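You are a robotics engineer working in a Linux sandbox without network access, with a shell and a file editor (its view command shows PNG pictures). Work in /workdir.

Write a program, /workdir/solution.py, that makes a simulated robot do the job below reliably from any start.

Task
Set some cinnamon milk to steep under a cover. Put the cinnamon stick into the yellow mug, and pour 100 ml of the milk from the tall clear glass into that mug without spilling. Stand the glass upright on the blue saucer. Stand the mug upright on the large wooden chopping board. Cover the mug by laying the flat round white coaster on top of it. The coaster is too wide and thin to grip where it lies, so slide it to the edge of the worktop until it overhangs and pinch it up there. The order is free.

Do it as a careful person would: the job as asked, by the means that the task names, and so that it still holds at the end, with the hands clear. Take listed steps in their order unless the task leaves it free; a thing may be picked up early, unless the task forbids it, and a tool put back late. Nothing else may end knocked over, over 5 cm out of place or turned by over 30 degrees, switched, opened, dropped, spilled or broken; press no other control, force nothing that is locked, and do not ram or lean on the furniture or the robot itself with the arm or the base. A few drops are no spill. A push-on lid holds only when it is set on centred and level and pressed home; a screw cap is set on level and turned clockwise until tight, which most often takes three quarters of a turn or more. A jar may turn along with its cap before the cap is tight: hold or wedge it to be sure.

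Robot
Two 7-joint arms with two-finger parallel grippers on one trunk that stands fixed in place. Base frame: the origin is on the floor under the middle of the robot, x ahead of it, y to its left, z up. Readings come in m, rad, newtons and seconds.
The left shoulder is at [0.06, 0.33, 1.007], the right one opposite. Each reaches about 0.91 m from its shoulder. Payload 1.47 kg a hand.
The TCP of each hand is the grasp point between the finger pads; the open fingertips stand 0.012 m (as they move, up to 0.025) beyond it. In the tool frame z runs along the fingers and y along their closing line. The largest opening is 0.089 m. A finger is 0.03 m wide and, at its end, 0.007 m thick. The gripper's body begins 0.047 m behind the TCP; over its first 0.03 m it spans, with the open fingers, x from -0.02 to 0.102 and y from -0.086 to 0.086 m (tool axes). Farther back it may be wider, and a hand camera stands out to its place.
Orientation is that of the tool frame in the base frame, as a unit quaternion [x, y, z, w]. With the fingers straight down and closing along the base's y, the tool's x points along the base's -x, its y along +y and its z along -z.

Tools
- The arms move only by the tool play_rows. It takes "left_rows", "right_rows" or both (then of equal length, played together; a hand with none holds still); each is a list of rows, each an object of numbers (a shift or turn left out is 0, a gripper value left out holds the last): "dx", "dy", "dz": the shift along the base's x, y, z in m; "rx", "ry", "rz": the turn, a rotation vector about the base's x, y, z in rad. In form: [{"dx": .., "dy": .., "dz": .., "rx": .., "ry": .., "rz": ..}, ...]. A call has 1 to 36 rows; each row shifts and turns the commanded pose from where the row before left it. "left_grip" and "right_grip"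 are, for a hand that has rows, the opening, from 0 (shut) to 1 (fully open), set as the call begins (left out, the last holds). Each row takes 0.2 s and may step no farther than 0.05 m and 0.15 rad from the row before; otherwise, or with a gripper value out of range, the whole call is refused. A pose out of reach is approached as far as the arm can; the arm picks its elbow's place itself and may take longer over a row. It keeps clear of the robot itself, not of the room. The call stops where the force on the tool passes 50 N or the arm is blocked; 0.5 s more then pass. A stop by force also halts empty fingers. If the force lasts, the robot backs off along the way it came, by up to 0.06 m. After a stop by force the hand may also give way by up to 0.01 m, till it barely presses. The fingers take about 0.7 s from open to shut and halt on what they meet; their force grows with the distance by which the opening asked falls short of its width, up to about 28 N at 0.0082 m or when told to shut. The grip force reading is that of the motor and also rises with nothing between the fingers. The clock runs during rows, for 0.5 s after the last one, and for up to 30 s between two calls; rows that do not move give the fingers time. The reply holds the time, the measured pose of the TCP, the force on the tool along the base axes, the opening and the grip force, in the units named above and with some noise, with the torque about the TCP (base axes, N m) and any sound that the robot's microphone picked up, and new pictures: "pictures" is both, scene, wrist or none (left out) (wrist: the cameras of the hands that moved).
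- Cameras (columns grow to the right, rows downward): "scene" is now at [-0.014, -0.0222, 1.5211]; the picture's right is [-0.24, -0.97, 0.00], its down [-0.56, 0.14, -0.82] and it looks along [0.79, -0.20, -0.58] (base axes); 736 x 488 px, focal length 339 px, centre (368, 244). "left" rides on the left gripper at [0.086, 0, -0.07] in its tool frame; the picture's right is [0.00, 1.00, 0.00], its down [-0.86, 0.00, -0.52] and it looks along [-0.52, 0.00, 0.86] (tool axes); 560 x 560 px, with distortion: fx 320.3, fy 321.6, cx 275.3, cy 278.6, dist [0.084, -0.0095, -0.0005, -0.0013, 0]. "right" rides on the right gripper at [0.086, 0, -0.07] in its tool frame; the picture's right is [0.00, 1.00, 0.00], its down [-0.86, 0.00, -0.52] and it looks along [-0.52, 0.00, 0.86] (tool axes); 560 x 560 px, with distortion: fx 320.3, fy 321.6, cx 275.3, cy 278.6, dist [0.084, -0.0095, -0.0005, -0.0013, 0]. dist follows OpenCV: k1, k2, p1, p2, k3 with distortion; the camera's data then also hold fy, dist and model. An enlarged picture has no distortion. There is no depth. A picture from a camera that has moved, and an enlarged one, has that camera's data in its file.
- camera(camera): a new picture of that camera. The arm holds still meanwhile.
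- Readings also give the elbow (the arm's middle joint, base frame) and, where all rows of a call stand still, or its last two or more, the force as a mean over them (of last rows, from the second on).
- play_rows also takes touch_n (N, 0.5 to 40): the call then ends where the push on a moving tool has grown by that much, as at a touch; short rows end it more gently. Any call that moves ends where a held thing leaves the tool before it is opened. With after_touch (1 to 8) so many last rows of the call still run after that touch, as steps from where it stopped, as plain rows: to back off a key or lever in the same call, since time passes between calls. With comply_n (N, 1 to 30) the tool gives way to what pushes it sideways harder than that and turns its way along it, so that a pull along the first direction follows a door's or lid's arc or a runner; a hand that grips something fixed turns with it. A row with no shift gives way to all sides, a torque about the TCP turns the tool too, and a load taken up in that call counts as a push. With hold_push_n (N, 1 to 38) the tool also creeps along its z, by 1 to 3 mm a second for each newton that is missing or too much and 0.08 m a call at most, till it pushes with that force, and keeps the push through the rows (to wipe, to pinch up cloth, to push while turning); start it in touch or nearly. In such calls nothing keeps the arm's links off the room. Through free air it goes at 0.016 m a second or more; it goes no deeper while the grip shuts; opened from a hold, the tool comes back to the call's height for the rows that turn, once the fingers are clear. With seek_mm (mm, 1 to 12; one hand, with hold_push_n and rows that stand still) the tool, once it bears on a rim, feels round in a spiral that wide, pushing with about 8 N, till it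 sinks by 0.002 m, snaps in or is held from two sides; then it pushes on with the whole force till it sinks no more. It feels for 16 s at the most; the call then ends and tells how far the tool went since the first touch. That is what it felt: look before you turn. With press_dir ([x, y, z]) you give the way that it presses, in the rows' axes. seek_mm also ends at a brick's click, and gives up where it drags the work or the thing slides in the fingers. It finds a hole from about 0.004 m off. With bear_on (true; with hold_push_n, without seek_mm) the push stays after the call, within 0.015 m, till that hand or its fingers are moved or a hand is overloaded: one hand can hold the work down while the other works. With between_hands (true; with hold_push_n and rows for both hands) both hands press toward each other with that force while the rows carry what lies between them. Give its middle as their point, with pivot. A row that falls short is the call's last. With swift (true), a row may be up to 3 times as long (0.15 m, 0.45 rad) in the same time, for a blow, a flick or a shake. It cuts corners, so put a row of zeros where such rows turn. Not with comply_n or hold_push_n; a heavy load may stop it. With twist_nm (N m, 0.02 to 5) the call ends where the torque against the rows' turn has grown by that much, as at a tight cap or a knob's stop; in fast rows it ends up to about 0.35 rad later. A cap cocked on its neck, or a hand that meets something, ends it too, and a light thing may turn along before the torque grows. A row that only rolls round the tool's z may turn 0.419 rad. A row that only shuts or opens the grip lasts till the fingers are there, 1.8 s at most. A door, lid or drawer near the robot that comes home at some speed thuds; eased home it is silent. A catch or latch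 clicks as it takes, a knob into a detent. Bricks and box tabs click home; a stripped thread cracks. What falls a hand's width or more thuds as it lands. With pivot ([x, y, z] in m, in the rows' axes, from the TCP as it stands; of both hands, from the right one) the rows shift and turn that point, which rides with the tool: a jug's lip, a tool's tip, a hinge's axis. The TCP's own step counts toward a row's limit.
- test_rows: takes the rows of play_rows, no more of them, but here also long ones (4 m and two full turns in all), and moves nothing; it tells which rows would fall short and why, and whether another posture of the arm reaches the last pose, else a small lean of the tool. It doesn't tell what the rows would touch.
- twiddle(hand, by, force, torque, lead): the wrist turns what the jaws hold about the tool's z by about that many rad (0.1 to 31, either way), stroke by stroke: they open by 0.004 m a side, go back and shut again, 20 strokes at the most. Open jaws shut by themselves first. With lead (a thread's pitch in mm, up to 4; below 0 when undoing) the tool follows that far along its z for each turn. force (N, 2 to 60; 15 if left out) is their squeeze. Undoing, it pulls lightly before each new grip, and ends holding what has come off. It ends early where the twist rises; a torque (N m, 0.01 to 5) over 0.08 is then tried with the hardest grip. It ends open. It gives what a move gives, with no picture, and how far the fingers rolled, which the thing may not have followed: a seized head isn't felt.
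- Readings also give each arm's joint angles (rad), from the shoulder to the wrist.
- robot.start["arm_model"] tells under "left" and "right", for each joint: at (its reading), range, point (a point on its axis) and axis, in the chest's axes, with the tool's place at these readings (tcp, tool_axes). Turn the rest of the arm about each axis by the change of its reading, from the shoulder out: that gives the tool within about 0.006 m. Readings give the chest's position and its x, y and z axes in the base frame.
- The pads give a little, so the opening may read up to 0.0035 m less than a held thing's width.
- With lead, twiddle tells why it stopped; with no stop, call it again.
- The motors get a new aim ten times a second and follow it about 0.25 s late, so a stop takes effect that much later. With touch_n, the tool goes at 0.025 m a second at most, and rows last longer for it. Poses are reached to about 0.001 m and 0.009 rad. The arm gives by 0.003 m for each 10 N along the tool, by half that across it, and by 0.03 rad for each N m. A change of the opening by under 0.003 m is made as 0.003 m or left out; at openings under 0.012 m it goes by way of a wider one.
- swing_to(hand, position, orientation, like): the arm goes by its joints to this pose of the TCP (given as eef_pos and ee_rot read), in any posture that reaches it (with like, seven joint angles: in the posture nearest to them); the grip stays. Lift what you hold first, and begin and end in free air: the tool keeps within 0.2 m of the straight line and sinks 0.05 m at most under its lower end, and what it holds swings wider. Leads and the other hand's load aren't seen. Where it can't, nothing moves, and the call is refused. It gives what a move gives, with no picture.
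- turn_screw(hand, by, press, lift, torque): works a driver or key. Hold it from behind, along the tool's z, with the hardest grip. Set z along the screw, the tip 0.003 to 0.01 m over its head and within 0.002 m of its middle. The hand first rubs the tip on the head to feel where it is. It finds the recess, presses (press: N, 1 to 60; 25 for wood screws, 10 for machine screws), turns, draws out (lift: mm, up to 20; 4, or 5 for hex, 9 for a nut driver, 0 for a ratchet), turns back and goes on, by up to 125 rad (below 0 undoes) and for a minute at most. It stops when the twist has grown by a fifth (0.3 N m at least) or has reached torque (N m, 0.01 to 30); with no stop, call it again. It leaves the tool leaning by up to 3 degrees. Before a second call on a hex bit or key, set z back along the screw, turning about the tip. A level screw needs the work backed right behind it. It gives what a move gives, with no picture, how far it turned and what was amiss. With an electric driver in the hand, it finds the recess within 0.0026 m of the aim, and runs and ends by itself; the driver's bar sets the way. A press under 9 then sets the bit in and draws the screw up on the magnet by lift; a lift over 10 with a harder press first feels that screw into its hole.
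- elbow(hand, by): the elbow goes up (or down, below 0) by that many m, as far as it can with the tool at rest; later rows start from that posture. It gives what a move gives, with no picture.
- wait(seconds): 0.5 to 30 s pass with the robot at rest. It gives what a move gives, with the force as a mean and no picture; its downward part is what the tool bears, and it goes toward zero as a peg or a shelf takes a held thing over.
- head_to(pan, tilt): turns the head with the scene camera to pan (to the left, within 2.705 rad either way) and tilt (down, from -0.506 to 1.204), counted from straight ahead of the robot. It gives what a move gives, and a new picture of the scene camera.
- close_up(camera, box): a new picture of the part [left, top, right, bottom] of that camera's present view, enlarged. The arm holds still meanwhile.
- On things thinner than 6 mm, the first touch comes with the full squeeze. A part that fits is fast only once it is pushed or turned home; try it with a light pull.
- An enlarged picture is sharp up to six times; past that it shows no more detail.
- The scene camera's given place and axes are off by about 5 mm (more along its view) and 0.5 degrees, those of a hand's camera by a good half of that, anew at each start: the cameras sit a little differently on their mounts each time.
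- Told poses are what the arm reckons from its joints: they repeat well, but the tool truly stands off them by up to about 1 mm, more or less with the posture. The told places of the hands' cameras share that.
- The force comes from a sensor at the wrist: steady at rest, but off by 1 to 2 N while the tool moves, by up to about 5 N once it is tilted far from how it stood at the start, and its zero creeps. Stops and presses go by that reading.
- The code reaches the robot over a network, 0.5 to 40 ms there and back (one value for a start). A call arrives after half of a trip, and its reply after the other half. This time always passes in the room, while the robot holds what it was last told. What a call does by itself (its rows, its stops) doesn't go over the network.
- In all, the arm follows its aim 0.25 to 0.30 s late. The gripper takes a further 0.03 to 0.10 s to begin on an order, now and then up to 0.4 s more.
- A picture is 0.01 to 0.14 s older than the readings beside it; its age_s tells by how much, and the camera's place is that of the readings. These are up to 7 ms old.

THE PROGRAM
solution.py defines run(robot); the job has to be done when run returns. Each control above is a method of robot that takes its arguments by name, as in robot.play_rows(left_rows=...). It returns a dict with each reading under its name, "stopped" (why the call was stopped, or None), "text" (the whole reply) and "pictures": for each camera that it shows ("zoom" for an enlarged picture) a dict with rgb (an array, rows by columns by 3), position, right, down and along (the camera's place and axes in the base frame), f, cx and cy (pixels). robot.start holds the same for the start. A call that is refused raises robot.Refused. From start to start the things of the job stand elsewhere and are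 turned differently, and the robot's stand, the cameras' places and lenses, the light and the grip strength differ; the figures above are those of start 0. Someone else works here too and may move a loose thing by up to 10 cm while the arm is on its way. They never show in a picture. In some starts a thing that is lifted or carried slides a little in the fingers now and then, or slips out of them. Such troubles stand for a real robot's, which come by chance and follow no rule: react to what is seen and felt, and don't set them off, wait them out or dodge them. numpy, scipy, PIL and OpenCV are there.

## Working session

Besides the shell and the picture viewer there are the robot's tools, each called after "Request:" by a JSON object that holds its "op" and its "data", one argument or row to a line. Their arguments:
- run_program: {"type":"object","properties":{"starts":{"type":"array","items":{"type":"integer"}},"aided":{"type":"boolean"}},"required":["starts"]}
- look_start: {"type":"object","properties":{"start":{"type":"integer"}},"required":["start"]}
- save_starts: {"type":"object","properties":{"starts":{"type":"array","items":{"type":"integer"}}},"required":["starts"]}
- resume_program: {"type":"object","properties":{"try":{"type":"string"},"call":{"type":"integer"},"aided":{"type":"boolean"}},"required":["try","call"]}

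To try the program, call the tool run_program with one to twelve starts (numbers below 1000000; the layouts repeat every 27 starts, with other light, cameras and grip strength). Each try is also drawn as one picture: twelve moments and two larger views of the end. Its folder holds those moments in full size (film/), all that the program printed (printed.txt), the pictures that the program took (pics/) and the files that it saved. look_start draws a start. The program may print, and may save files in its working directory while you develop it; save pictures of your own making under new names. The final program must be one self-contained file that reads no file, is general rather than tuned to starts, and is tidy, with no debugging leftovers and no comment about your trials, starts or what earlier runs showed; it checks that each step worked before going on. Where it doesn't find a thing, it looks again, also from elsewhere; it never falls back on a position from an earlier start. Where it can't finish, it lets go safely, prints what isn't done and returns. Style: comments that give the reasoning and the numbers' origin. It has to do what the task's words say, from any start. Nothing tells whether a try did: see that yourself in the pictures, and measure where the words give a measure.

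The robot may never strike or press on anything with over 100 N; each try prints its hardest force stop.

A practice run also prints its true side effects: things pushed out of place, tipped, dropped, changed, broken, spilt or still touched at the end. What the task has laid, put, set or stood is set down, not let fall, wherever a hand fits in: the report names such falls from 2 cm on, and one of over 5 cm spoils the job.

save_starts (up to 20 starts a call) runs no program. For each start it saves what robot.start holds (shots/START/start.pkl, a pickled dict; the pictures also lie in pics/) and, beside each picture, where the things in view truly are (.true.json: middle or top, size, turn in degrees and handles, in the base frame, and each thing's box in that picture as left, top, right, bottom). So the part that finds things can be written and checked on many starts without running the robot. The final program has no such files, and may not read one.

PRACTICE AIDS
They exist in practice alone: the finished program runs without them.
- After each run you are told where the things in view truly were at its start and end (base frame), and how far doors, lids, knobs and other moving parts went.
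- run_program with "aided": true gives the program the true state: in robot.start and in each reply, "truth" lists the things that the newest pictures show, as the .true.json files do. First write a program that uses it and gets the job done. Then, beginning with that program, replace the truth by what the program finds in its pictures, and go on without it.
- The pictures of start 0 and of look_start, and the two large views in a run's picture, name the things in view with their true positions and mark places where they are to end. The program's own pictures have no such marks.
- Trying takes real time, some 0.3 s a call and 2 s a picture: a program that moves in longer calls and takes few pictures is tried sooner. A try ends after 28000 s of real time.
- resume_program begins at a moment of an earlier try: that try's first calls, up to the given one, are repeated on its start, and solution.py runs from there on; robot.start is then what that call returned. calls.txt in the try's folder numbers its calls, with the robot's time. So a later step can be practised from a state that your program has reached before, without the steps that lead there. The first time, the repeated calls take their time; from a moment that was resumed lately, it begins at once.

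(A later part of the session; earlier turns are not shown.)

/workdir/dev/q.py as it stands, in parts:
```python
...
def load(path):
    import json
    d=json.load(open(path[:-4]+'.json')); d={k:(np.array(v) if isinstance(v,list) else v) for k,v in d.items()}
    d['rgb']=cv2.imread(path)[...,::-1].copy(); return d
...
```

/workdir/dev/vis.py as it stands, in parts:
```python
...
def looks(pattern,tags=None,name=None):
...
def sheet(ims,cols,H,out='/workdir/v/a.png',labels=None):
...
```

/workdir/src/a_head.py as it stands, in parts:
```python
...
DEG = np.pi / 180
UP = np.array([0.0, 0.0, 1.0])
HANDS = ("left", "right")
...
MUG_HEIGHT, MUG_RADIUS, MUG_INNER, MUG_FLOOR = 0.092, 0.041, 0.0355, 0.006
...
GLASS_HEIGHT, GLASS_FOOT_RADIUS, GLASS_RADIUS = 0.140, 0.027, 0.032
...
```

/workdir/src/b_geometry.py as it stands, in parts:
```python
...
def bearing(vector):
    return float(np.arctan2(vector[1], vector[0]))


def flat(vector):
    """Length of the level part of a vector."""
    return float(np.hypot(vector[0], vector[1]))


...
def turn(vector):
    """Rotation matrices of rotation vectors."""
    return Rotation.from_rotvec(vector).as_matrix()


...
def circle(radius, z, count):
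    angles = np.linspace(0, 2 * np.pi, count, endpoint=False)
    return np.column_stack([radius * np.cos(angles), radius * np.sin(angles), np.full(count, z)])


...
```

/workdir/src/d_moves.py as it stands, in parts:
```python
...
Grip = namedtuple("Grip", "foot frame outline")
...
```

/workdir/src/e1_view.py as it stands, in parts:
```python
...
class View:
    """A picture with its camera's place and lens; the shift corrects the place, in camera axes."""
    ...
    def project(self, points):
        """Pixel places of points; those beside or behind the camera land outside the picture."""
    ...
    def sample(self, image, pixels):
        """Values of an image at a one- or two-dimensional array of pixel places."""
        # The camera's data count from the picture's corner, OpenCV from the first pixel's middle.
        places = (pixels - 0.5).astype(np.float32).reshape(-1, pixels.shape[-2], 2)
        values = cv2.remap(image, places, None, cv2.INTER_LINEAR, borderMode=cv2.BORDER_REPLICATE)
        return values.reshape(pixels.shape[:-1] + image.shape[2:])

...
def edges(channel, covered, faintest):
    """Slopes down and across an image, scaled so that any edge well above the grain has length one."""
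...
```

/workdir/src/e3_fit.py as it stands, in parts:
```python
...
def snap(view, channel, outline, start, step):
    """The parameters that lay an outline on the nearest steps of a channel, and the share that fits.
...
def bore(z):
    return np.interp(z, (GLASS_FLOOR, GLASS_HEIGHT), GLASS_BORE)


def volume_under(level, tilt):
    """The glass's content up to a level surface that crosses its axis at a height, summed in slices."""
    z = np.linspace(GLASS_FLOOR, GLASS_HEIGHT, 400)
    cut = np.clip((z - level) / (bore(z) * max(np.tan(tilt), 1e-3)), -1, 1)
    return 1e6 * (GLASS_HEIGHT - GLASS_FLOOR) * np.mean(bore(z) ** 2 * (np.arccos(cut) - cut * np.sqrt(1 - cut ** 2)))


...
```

View /workdir/v/a.png

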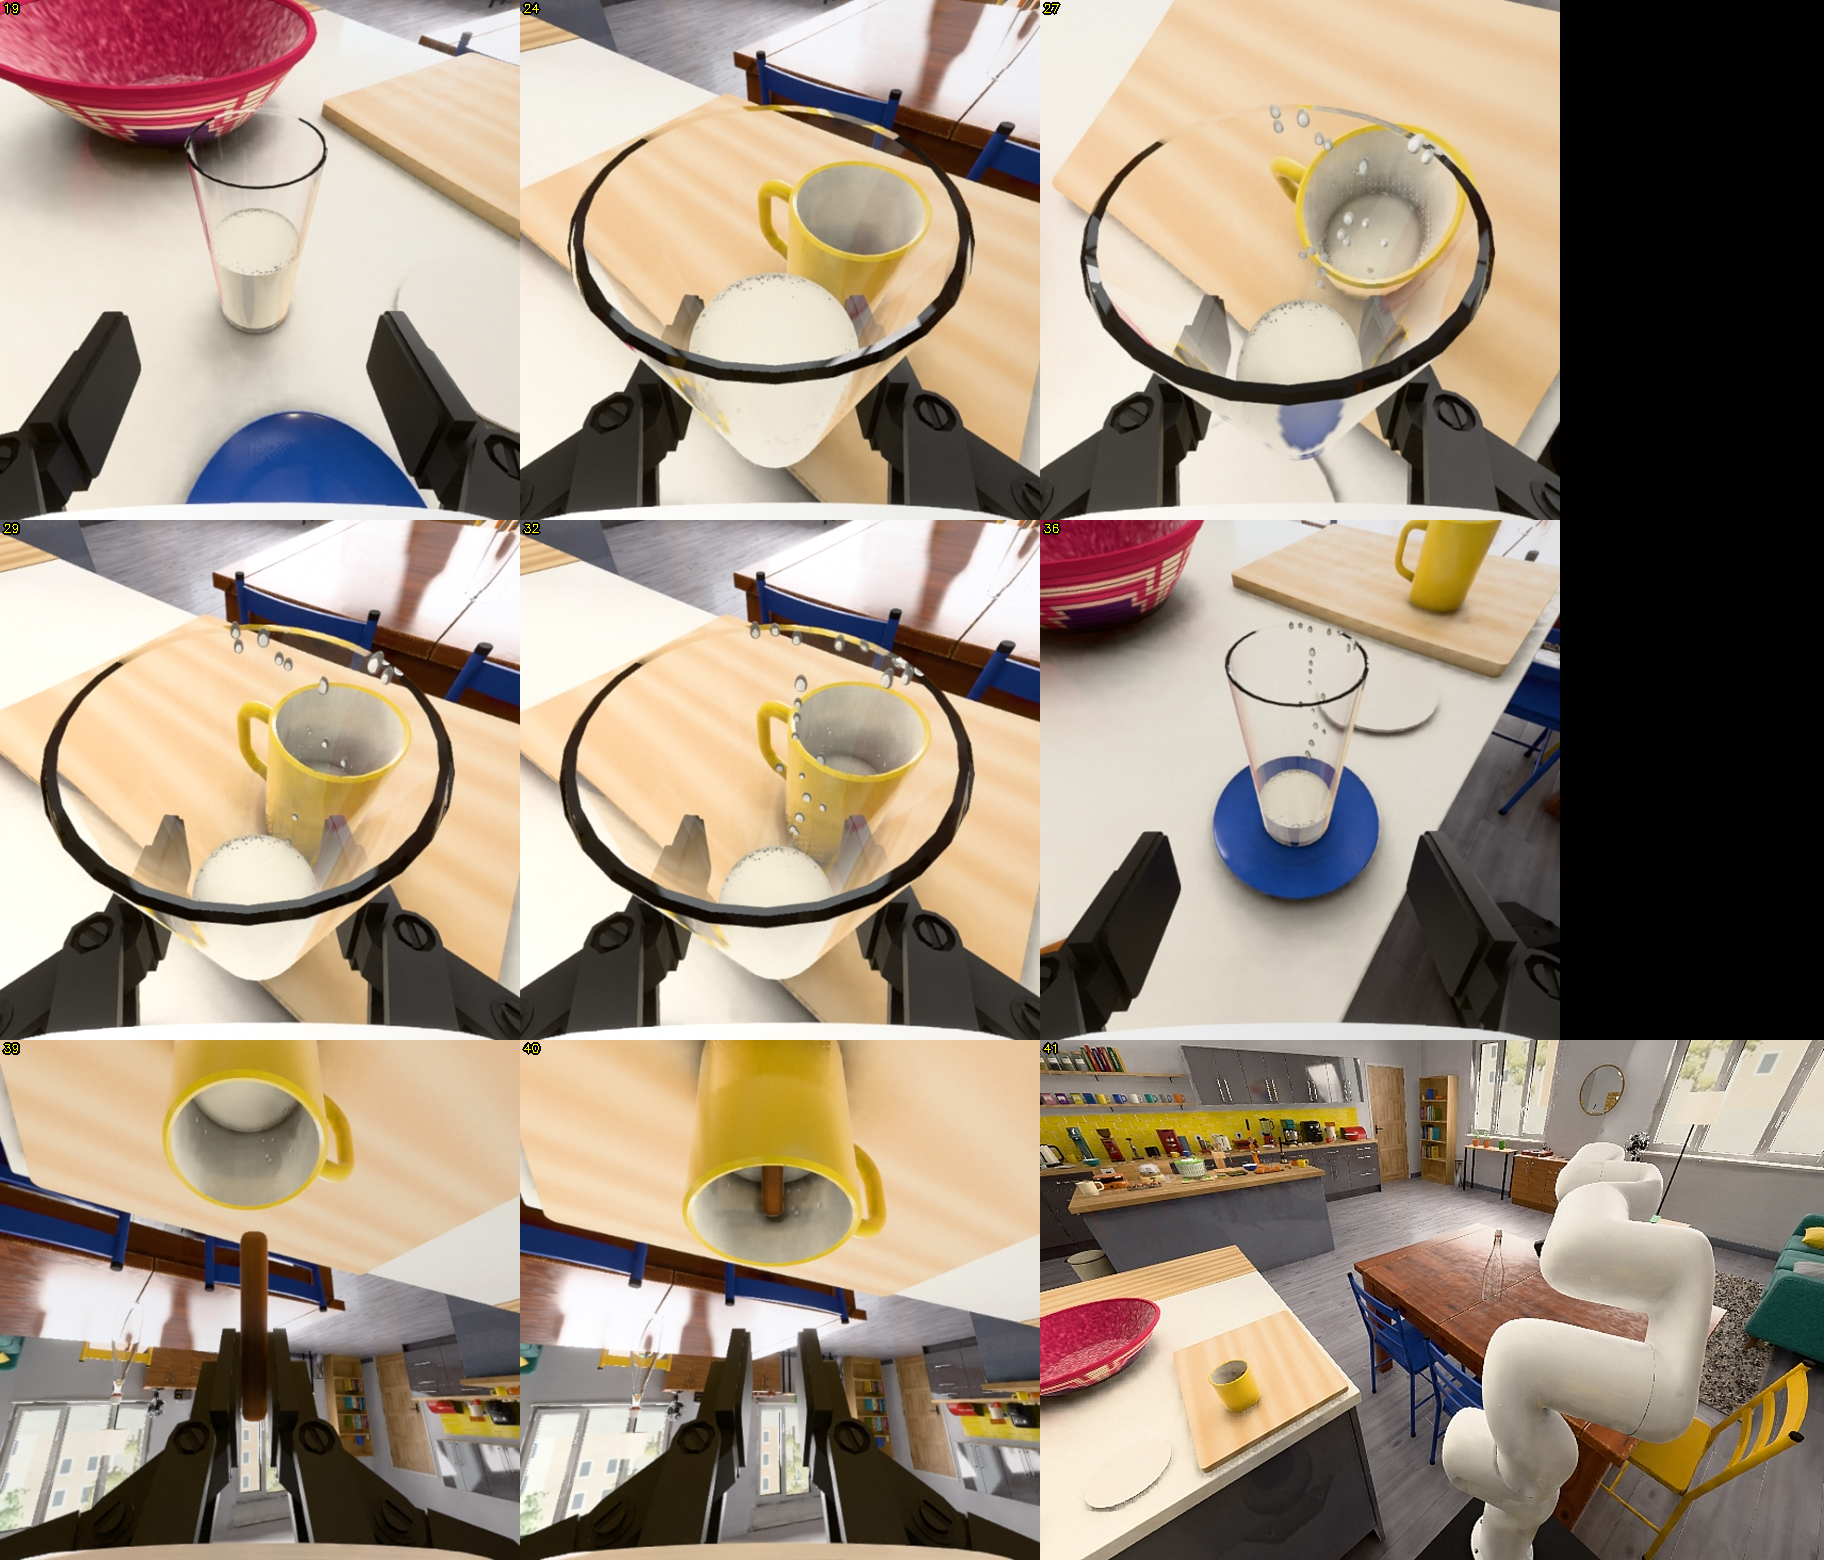

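```bash
cd /workdir/dev; export OMP_NUM_THREADS=1; cat > t21.py <<'EOF'
from vis import *
SH=pickle.load(open('shifts.pkl','rb'))
def view_of(r):
    sh=r['shifts'][r['cam']][1] if 'shifts' in r else SH[r['run'],r['cam']]
    return View(r['pic'],sh)
if __name__=='__main__':
  ims=[];lab=[]
  for pat in ('017_*','021_*'):
    for r in looks(pat,('held','seat'),'glass'):
        if 'mug' not in r['T']: continue
        v=view_of(r); m=r['T']['mug'].foot; g=Grip(*r['grip']); R=r['poses'][r['cam']][1]
        tilt=np.degrees(np.arccos(min(1,(R@g.frame)[2,2])))
        d=v.position-m-UP*MUG_HEIGHT
        if flat(d)>0.2 or tilt<5: continue
        px=v.project(m+circle(MUG_RADIUS+0.004,MUG_HEIGHT,40)); c=(px.min(0)+px.max(0))/2; h=(px.max(0)-px.min(0)).max()/2
        im=cv2.getRectSubPix(r['pic']['rgb'],(int(2*h),int(2*h)),tuple(map(float,c)))
        ims.append(im); lab.append('%s t%.0f h%.3f v%.3f'%(r['id'],tilt,flat(d),d[2]))
  print(len(ims)); sheet(ims[:48],8,240,labels=lab)
EOF
python t21.py
```

```text
59
```

View /workdir/v/a.png

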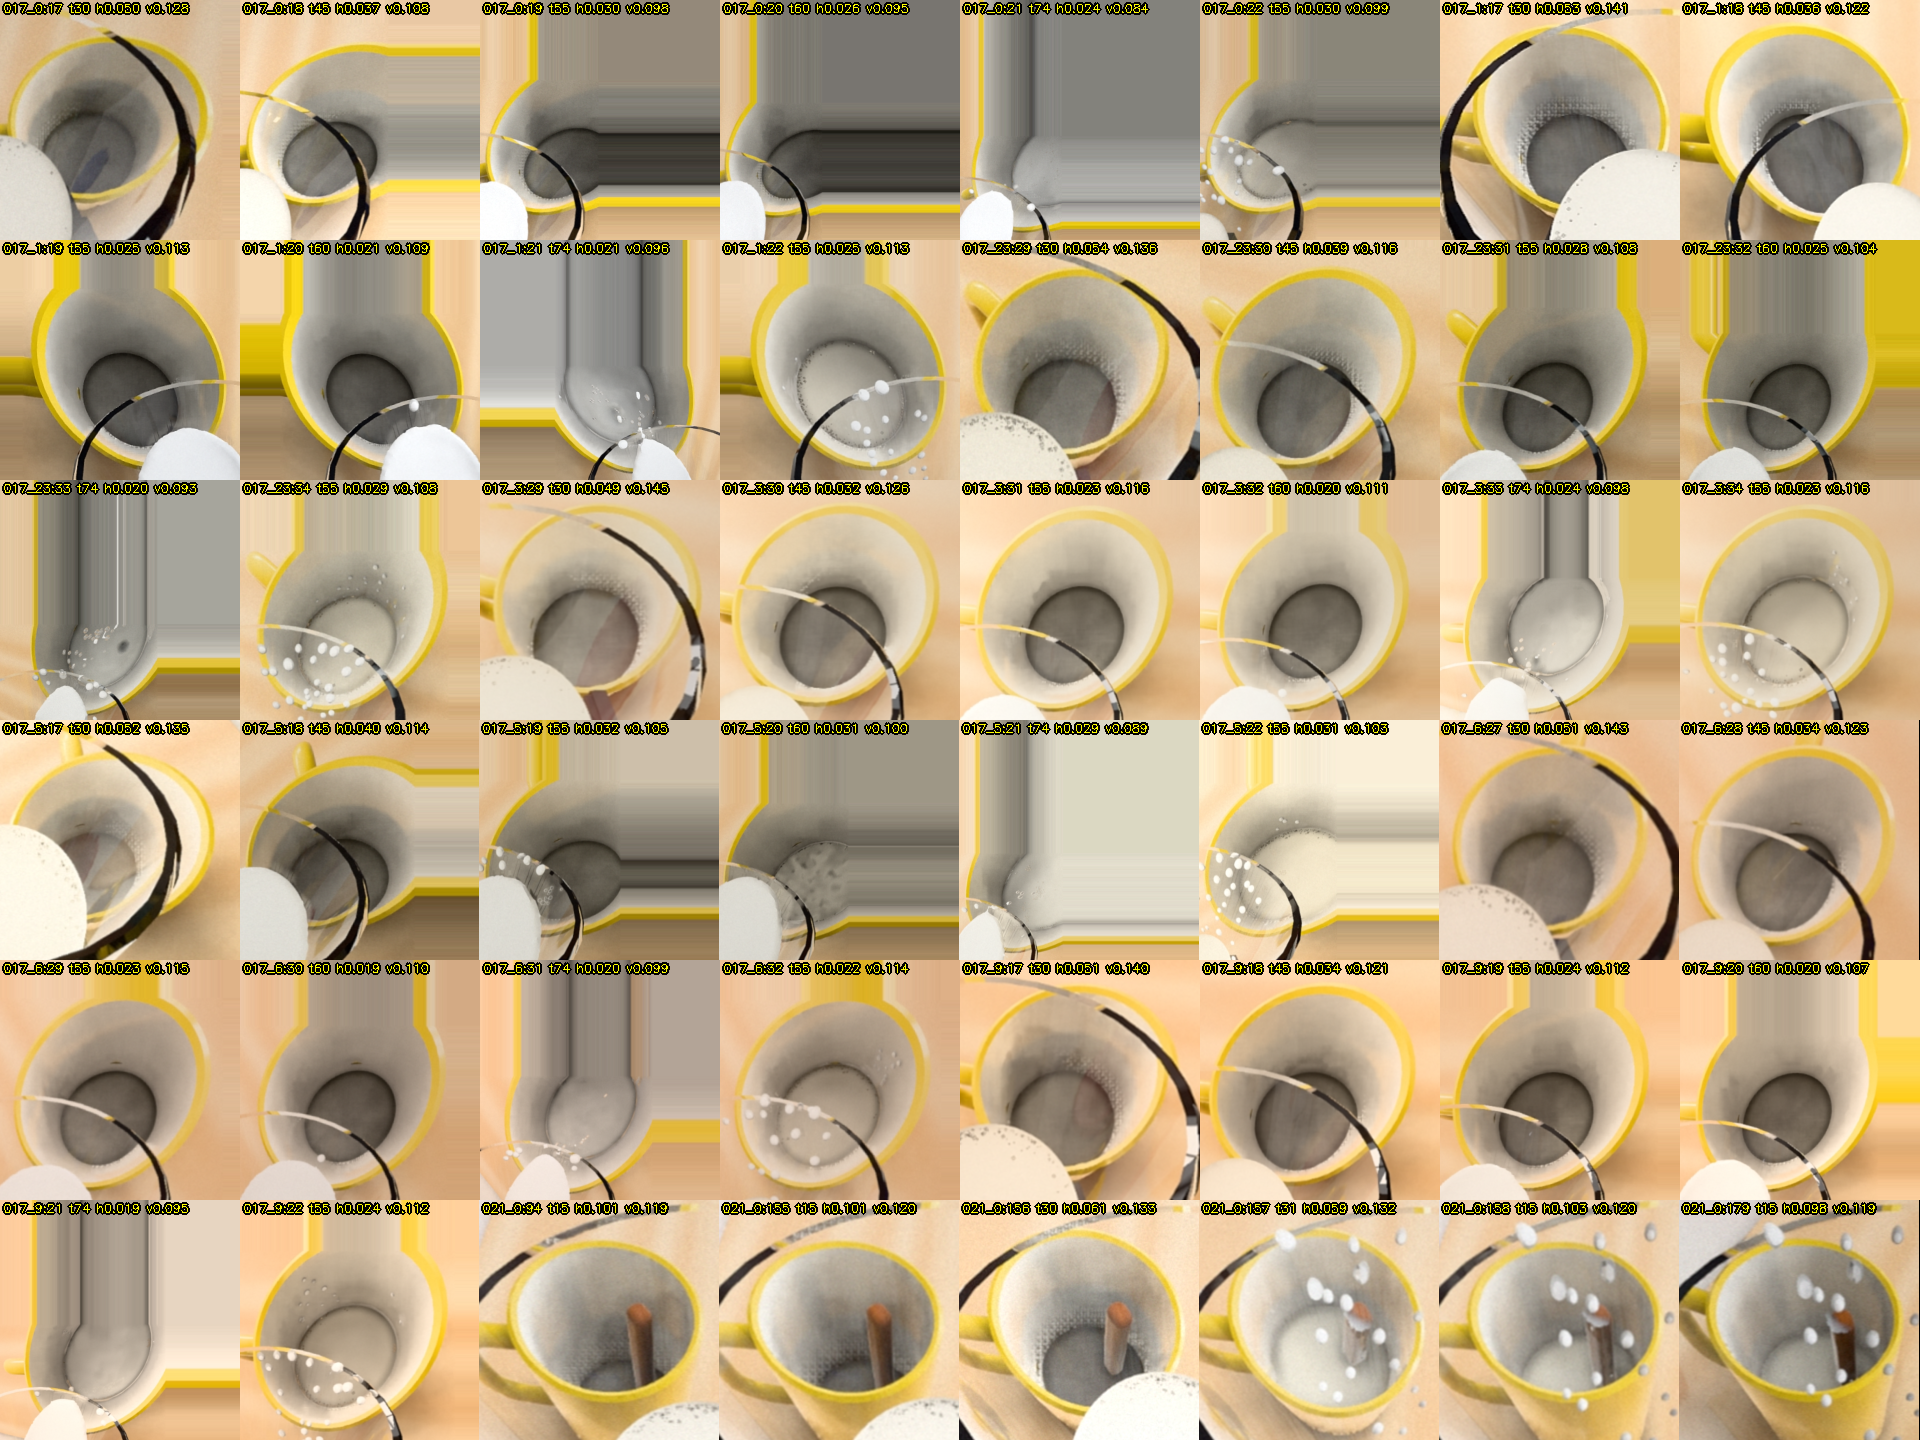

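```bash
cd /workdir/dev; export OMP_NUM_THREADS=1; cat > t22.py <<'EOF'
from vis import *
from t21 import view_of
def rim_fit(view,foot):
    ring=circle(MUG_INNER,MUG_HEIGHT,80)
    ch=np.minimum(np.minimum(view.rgb[...,0],view.rgb[...,1])-view.rgb[...,2],90)
    return snap(view,ch,lambda p:ring+p,foot,20)
def unroll(view,foot,R=MUG_INNER,AR=180):
    b=bearing(foot-view.position); a=b+np.linspace(-AR,AR,361)*DEG
    z=np.arange(0.10,-0.01,-0.0004)
    pts=foot+np.stack([R*np.cos(a)+0*z[:,None],R*np.sin(a)+0*z[:,None],z[:,None]+0*a],-1)
    return view.sample(view.rgb,view.project(pts)),z
if __name__=='__main__':
  ims=[];lab=[]
  for pat in ('017_*','021_*'):
    for r in looks(pat,('held','seat'),'glass'):
        if 'mug' not in r['T']: continue
        v=view_of(r); m=r['T']['mug'].foot; g=Grip(*r['grip']); R=r['poses'][r['cam']][1]
        tilt=np.degrees(np.arccos(min(1,(R@g.frame)[2,2])))
        d=v.position-m-UP*MUG_HEIGHT
        if flat(d)>0.2 or tilt>56 or (pat=='017_*' and not (44<tilt<46 or tilt>54 and r['id'] in('017_1:22','017_23:34','017_3:34','017_6:32','017_9:22'))): continue
        f,sh=rim_fit(v,m); print(r['id'],round(tilt),(f-m)*1000,round(sh,2))
        im,z=unroll(v,f)
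        for zz in (0,0.02,0.04,0.092): im[np.argmin(abs(z-zz)),::12]=(255,0,0)
        ims.append(im); lab.append('%s t%.0f'%(r['id'],tilt))
  print(len(ims)); sheet(ims[:30],5,275,labels=lab)
EOF
python t22.py
```

```text
017_0:18 45 [-1.1646  1.6603 -2.0022] 0.52
017_1:18 45 [-0.776  -1.0066 -1.1125] 0.73
017_1:22 55 [-0.9388 -1.0367 -0.7301] 0.68
017_23:30 45 [-0.2378  1.6006 -1.781 ] 0.83
017_23:34 55 [-0.601   2.1878 -1.634 ] 0.62
017_3:30 45 [-0.3664  0.8325 -1.1714] 0.77
017_3:34 55 [-0.3967  1.0933 -0.935 ] 0.82
017_5:18 45 [ 1.2925  1.1806 -0.8463] 0.54
017_6:28 45 [ 0.1962  1.0139 -2.019 ] 0.8
017_6:32 55 [ 0.2125  1.3221 -1.7407] 0.81
017_9:18 45 [ 0.8068  0.7264 -1.1288] 0.78
017_9:22 55 [ 0.6692  1.408  -0.8986] 0.68
021_0:24 0 [-2.006   3.0338 -1.6616] 0.61
021_0:26 0 [-2.1284  3.1076 -1.5506] 0.64
021_0:27 0 [-2.1851  3.0762 -1.5528] 0.64
021_0:28 0 [-1.9653  2.9721 -1.7334] 0.63
021_0:68 0 [-0.5335  2.6804 -2.4871] 0.84
021_0:87 0 [ 4.4678  1.536  -5.2834] 0.98
021_0:93 0 [ 5.2827  0.8905 -6.6979] 0.79
021_0:94 15 [ 3.1393  0.1163 -5.9086] 0.68
021_0:95 0 [ 4.7501  0.668  -6.271 ] 0.75
021_0:96 0 [ 5.3639  0.8901 -6.8565] 0.79
021_0:129 0 [ 5.7459  3.0354 -6.5622] 0.74
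021_0:148 0 [ 5.7513  1.4165 -6.4374] 0.75
021_0:154 0 [ 5.5502  1.1041 -6.6224] 0.76
021_0:155 15 [ 2.8163 -0.0697 -5.9403] 0.66
021_0:156 30 [ 3.0641 -0.288  -7.7487] 0.6
021_0:157 31 [ 1.982  -0.807  -6.3328] 0.46
021_0:158 15 [ 3.9739  0.109  -6.8749] 0.7
021_0:159 0 [ 5.7966  1.0633 -7.375 ] 0.73
021_0:160 0 [ 4.2194  2.0654 -6.5732] 0.85
021_0:179 15 [ 2.8899  1.2447 -5.5778] 0.65
021_0:180 30 [ 2.0038  0.3075 -6.1808] 0.57
021_0:181 30 [ 1.8694 -0.1937 -5.3654] 0.54
021_0:182 15 [ 3.2051  1.1376 -5.7427] 0.68
021_0:184 30 [ 1.2278 -1.329  -3.6703] 0.46
021_0:185 15 [ 3.2422  1.1501 -5.714 ] 0.7
021_4:22 0 [ 2.2452 -2.4897 -2.6646] 0.77
021_4:24 0 [ 3.0095 -2.7893 -3.2614] 0.79
021_4:25 15 [ 1.6062 -0.2303 -1.6412] 0.6
021_4:26 30 [ 3.2949 -3.7845 -8.0082] 0.55
021_4:27 30 [-1.5127  0.6212  2.2441] 0.58
021_4:28 15 [ 1.8987 -0.2457 -2.0686] 0.56
021_4:29 0 [ 2.4463 -2.2566 -2.7504] 0.75
021_4:30 30 [-1.3348  0.4804  2.0366] 0.67
021_4:31 15 [ 1.9014 -0.1325 -2.0243] 0.57
021_4:32 0 [ 2.3336 -1.0408 -1.8256] 0.73
021_4:33 0 [ 2.6976 -1.4578 -2.404 ] 0.71
48
```

View /workdir/v/a.png

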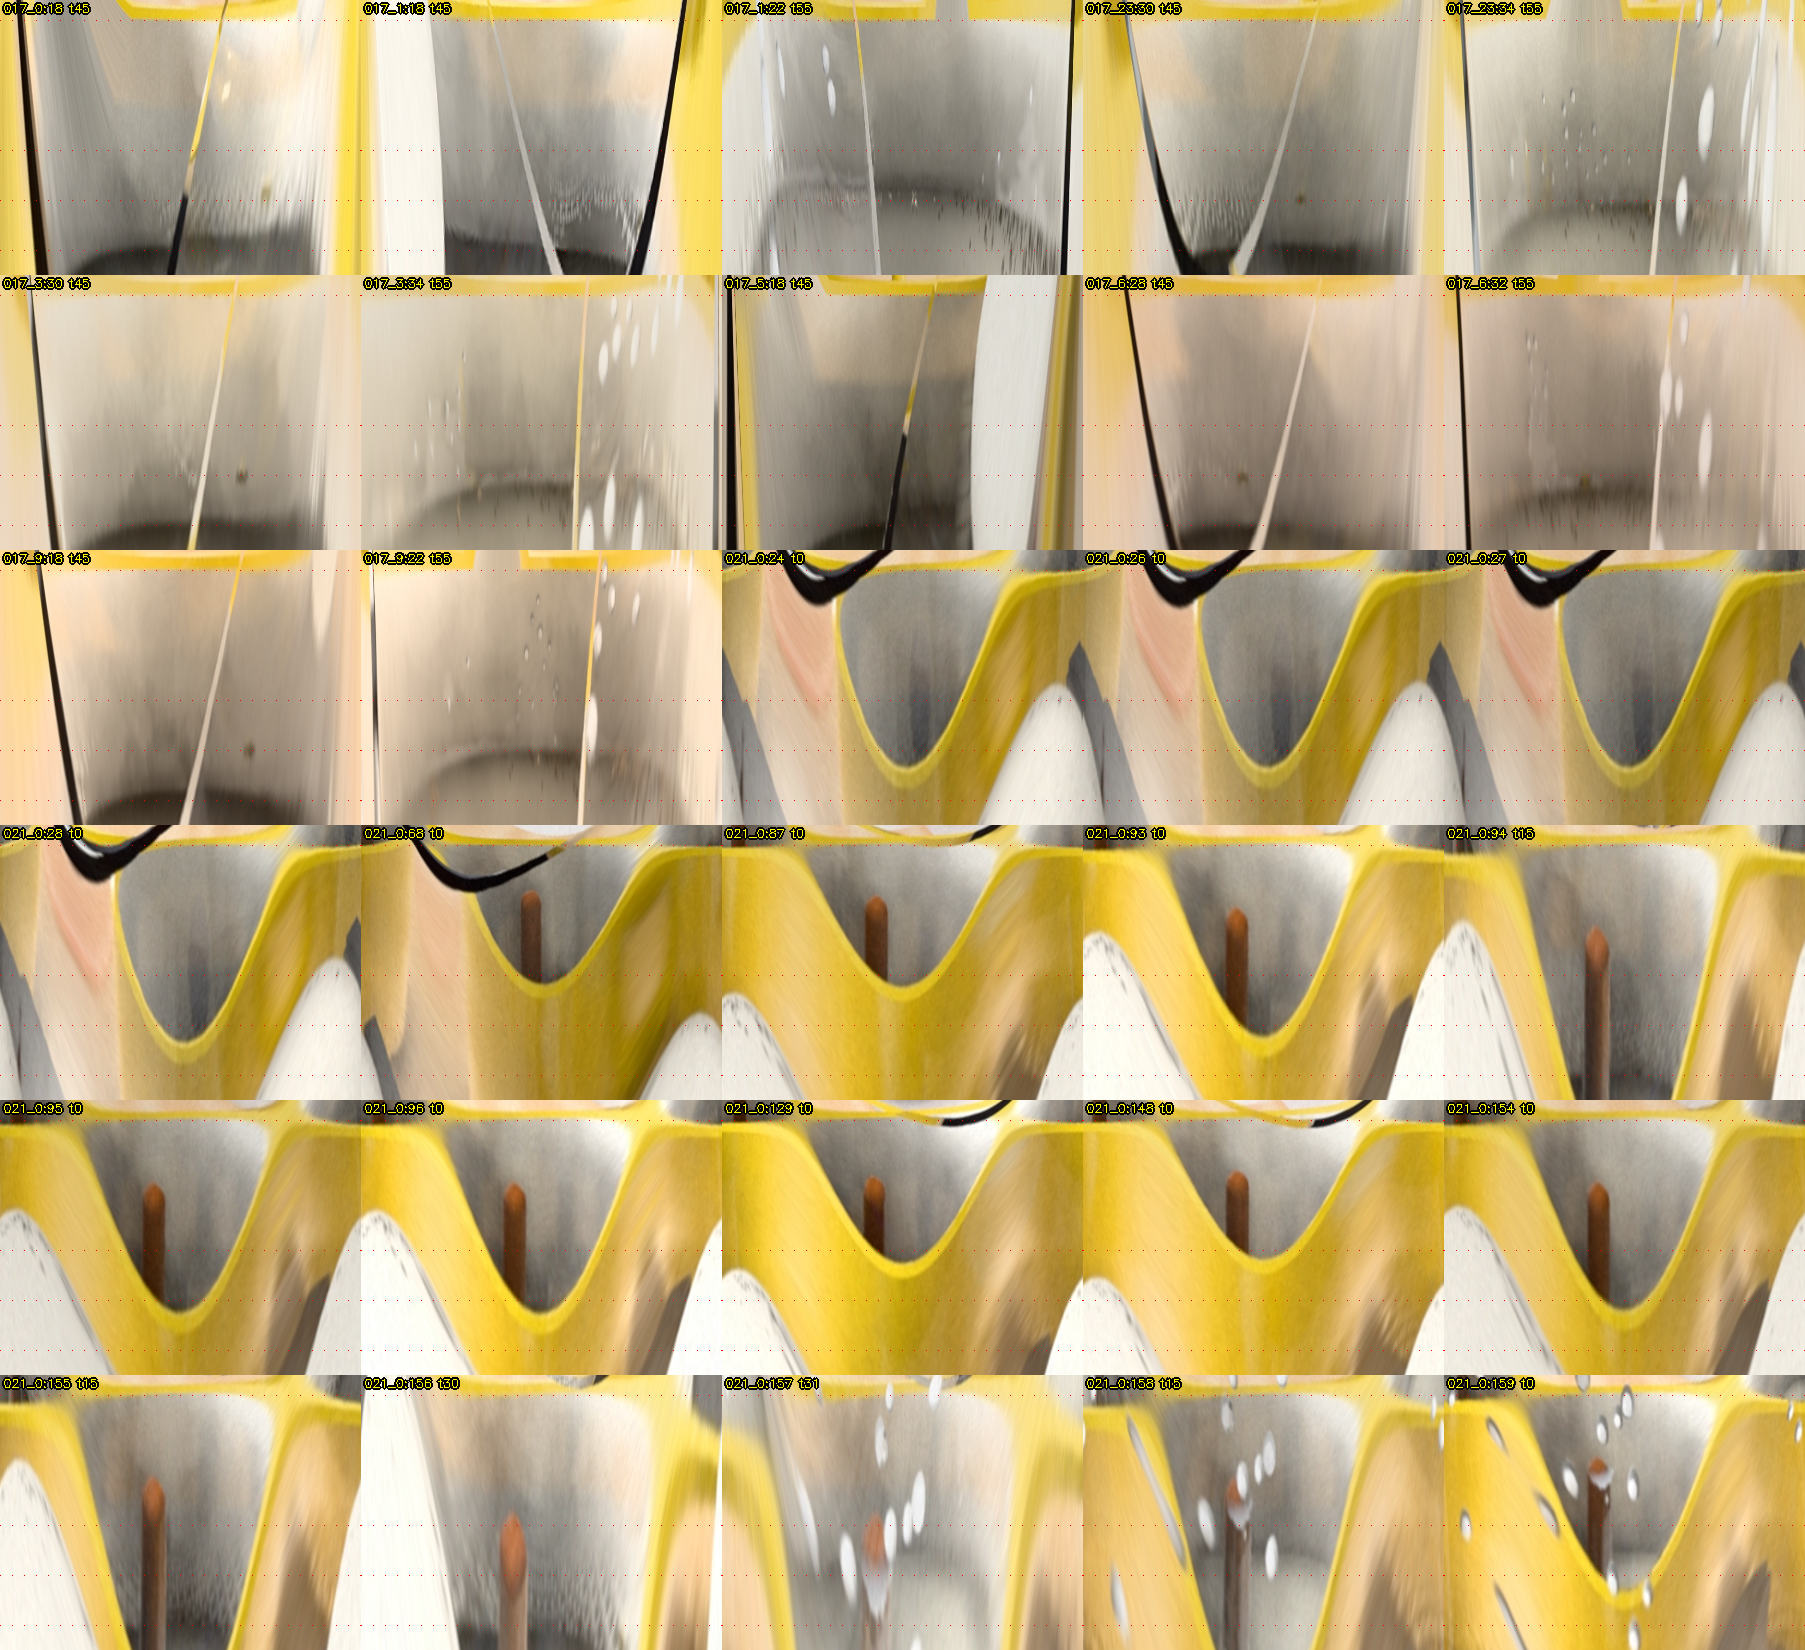

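```bash
cd /workdir/dev; export OMP_NUM_THREADS=1; cat > t23.py <<'EOF'
from vis import *
from t21 import view_of
def standing(pats=('012_*','013_*','017_*','021_*')):
  D=[]
  for pat in pats:
    for r in looks(pat):
        if r['cam'] not in HANDS or 'glass' not in r['T'] or r['widths'][r['cam']]<0.085: continue
        if 'shifts' not in r and (r['run'],r['cam']) not in SH: continue
        v=view_of(r); m=r['T']['glass'].foot; d=v.position-m
        t=[t for t in r['truth'] if 'glass' in t['name']][0]
        px=v.project(m+np.vstack([circle(GLASS_RADIUS+0.004,GLASS_HEIGHT,40),circle(0.034,0,40)]))
        if np.linalg.norm(d)>0.3 or t.get('tilt',0)>2 or px.min()<0 or px.max()>560: continue
        D.append((r['id'],v,m,px))
  return D
SH=pickle.load(open('shifts.pkl','rb'))
if __name__=='__main__':
  D=standing(); print(len(D)); ims=[];lab=[]
  for id_,v,m,px in D:
        c=(px.min(0)+px.max(0))/2; h=(px.max(0)-px.min(0))/2; d=v.position-m
        ims.append(cv2.getRectSubPix(v.rgb.astype(np.uint8),(int(1.3*h[1]),int(2*h[1])),tuple(map(float,c)))); lab.append('%s %.2f %.2f'%(id_,flat(d),d[2]))
  sheet(ims[-50:],10,290,labels=lab[-50:])
EOF
python t23.py
```

```text
28
```

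View /workdir/v/a.png

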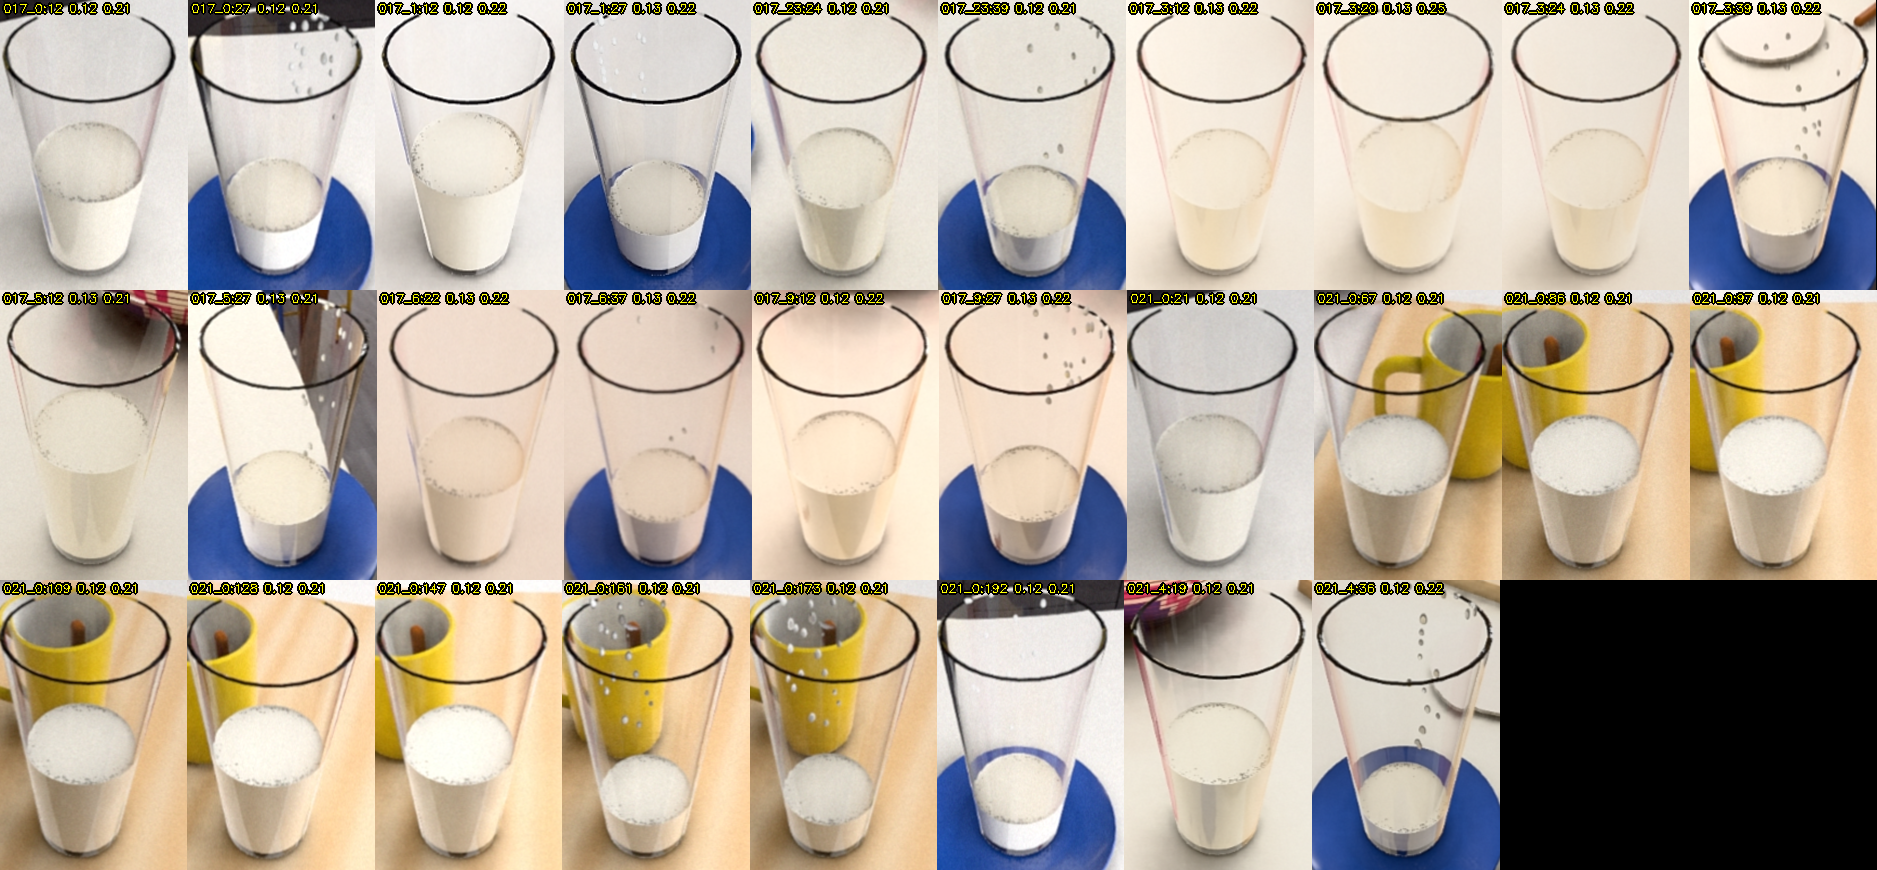

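```bash
cd /workdir/dev; export OMP_NUM_THREADS=1; cat > t24.py <<'EOF'
from vis import *
from t23 import standing
def ridge_snap(view,foot,R):
    ring=circle(R,GLASS_HEIGHT,80)
    return snap(view,-view.rgb.mean(-1),lambda p:ring+p,foot,20)
def along(view,slopes,lines):
    pixels=view.project(lines); way=np.gradient(pixels,axis=1); way=way[...,::-1]/np.linalg.norm(way,axis=-1,keepdims=True)
    s=view.sample(slopes,pixels)
    return ((s**2).sum(-1)-2*(s*way).sum(-1)**2)
if __name__=='__main__':
  D=standing()
  for id_,v,m,px in D:
    ring=circle(1,0,80)
    fi,si=snap(v,-v.rgb.mean(-1),lambda p:0.0295*ring+UP*GLASS_HEIGHT+p,m,20)
    fo,so=snap(v,v.rgb.mean(-1),lambda p:0.032*ring+UP*GLASS_HEIGHT+p,m,20)
    f=(fi+fo)/2; b=bearing(m-v.position); Rb=turn(UP*b)
    slopes=edges(np.log(v.rgb[...,2]+12),v.clear>0,0.004)
    lv=np.arange(0.012,0.11,0.0002); out=[]
    for mid in (0,180):
        a=b+(mid+np.linspace(-60,60,50))*DEG; c=np.stack([np.cos(a),np.sin(a),0*a],-1)
        M=along(v,slopes,f+bore(lv)[:,None,None]*c+lv[:,None,None]*UP).mean(1); out.append(M)
    S=out[0]+out[1]; j=np.argmax(cv2.GaussianBlur(S[:,None],(0,0),5)[:,0]); near=abs(lv-lv[j])<0.005
    res=[(lv[np.argmax(M*near)],(M*near).max()) for M in out]
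    a=b+(180+np.linspace(-60,60,50))*DEG; c=np.stack([np.cos(a),np.sin(a),0*a],-1); zz=np.arange(-0.006,0.006,0.0002)
    F=along(v,slopes,f+GLASS_FOOT_RADIUS*c+zz[:,None,None]*UP).mean(1)
    print('%-10s'%id_,'in',np.round((fi-m)@Rb*1000,1),'%.2f'%si,'out',np.round((fo-m)@Rb*1000,1),'%.2f'%so,'far %.1f(%.2f) near %.1f(%.2f)'%(res[0][0]*1000,res[0][1],res[1][0]*1000,res[1][1]),'foot %.1f(%.2f)'%(zz[F.argmax()]*1000,F.max()),'V %.1f'%volume_under((res[0][0]+res[1][0])/2,0))
EOF
python t24.py
```

```text
017_0:12   in [ 1.2  1.5 -1.9] 0.77 out [ 3.6  1.5 -3.2] 0.80 far 81.2(0.75) near 80.0(0.50) foot -5.0(0.88) V 154.0
017_0:27   in [ 1.2  1.6 -1.6] 0.62 out [ 4.3  1.6 -3.7] 0.61 far 53.0(0.45) near 51.8(0.68) foot -5.0(0.82) V 89.2
017_1:12   in [-0.2  0.1 -0.4] 0.78 out [ 2.3  0.1 -1.8] 0.79 far 85.8(0.70) near 84.4(0.56) foot -3.6(0.95) V 165.1
017_1:27   in [ 0.1  0.3 -0.4] 0.79 out [ 2.2  0.3 -1.6] 0.79 far 48.8(0.60) near 47.2(0.64) foot -3.2(0.91) V 79.1
017_23:24  in [ 0.5  0.9 -1.4] 0.79 out [ 2.8  0.9 -2.7] 0.80 far 76.4(0.93) near 75.0(0.73) foot -4.6(0.90) V 142.3
017_23:39  in [ 0.4  0.5 -1.5] 0.76 out [ 2.8  0.5 -2.8] 0.78 far 48.4(0.80) near 46.2(0.60) foot 2.0(0.93) V 77.7
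017_3:12   in [ 0.5 -0.7 -1.1] 0.78 out [ 2.8 -0.8 -2.4] 0.78 far 75.2(0.97) near 73.4(0.79) foot -5.0(0.95) V 139.2
017_3:20   in [ 0.9 -0.3 -1.1] 0.89 out [ 2.5 -0.4 -2.3] 0.89 far 75.2(0.76) near 73.2(0.76) foot 5.8(0.95) V 139.1
017_3:24   in [ 0.4 -0.5 -0.8] 0.77 out [ 2.7 -0.5 -2.1] 0.78 far 75.2(0.97) near 73.6(0.79) foot -5.0(0.94) V 139.2
017_3:39   in [ 0.9 -0.5 -0.7] 0.79 out [ 3.  -0.5 -2. ] 0.80 far 50.2(0.74) near 46.6(0.76) foot 3.8(0.92) V 79.8
017_5:12   in [-0.   0.   0.9] 0.74 out [ 3.2  0.2 -1.2] 0.74 far 93.8(0.60) near 91.8(0.70) foot -4.2(0.93) V 184.3
017_5:27   in [-0.1 -0.8 -0.2] 0.73 out [ 2.6 -0.8 -2. ] 0.75 far 50.4(0.57) near 48.6(0.62) foot 1.6(0.83) V 82.7
017_6:22   in [ 0.3 -1.6 -2.1] 0.79 out [ 2.6 -1.6 -3.4] 0.79 far 77.0(0.79) near 75.8(0.54) foot -5.8(0.92) V 143.9
017_6:37   in [ 1.1 -1.3 -2.3] 0.79 out [ 3.  -1.3 -3.3] 0.82 far 52.8(0.72) near 50.2(0.63) foot -6.0(0.91) V 87.0
017_9:12   in [-0.6  0.8 -0.8] 0.79 out [ 2.3  0.8 -2.8] 0.77 far 81.2(0.97) near 79.2(0.77) foot -2.2(0.96) V 153.2
017_9:27   in [-0.3  0.7 -0.8] 0.78 out [ 2.   0.7 -2.2] 0.78 far 54.4(0.98) near 53.0(0.73) foot 5.8(0.97) V 92.1
021_0:21   in [ 0.7  2.7 -2.5] 0.77 out [ 3.   2.8 -3.8] 0.80 far 81.6(0.75) near 80.0(0.51) foot -4.4(0.89) V 154.8
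021_0:67   in [-0.4  2.5 -2.3] 0.87 out [ 1.8  2.5 -3.4] 0.88 far 78.8(0.64) near 79.6(0.67) foot -4.0(0.78) V 150.9
021_0:86   in [-0.3  2.5 -2.7] 0.80 out [ 1.9  2.5 -3.8] 0.91 far 79.4(0.67) near 79.8(0.66) foot -3.4(0.79) V 151.7
021_0:97   in [-0.5  2.4 -2.5] 0.77 out [ 1.7  2.4 -3.7] 0.88 far 79.0(0.65) near 79.8(0.65) foot -3.4(0.82) V 151.3
021_0:109  in [-0.1  2.6 -2.3] 0.85 out [ 2.1  2.7 -3.4] 0.91 far 79.6(0.67) near 80.0(0.62) foot -4.0(0.79) V 152.4
021_0:128  in [-0.7  2.7 -2.6] 0.77 out [ 1.7  2.8 -3.8] 0.90 far 79.2(0.60) near 79.8(0.63) foot -3.2(0.80) V 151.7
021_0:147  in [-0.4  2.1 -2.5] 0.76 out [ 1.9  2.1 -3.7] 0.88 far 79.0(0.63) near 80.0(0.67) foot -2.8(0.79) V 151.7
021_0:161  in [-0.1  2.5 -2.3] 0.90 out [ 1.8  2.5 -3.2] 0.92 far 40.0(0.71) near 39.8(0.54) foot -3.0(0.80) V 61.4
021_0:173  in [ 0.1  2.9 -2.1] 0.85 out [ 2.1  2.9 -3.1] 0.90 far 41.0(0.68) near 39.6(0.58) foot -3.2(0.81) V 62.5
021_0:192  in [ 1.2  2.5 -2. ] 0.65 out [ 4.5  2.5 -4.3] 0.57 far 39.0(0.87) near 37.8(0.69) foot -5.4(0.86) V 58.6
021_4:19   in [-0.4 -0.3  0.9] 0.72 out [ 3.2 -0.5 -1.4] 0.73 far 78.2(0.90) near 76.6(0.66) foot -5.2(0.92) V 146.2
021_4:36   in [-0.4  0.2  0.5] 0.78 out [ 1.9  0.2 -0.9] 0.82 far 30.4(0.85) near 28.6(0.71) foot -5.2(0.89) V 39.4
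```

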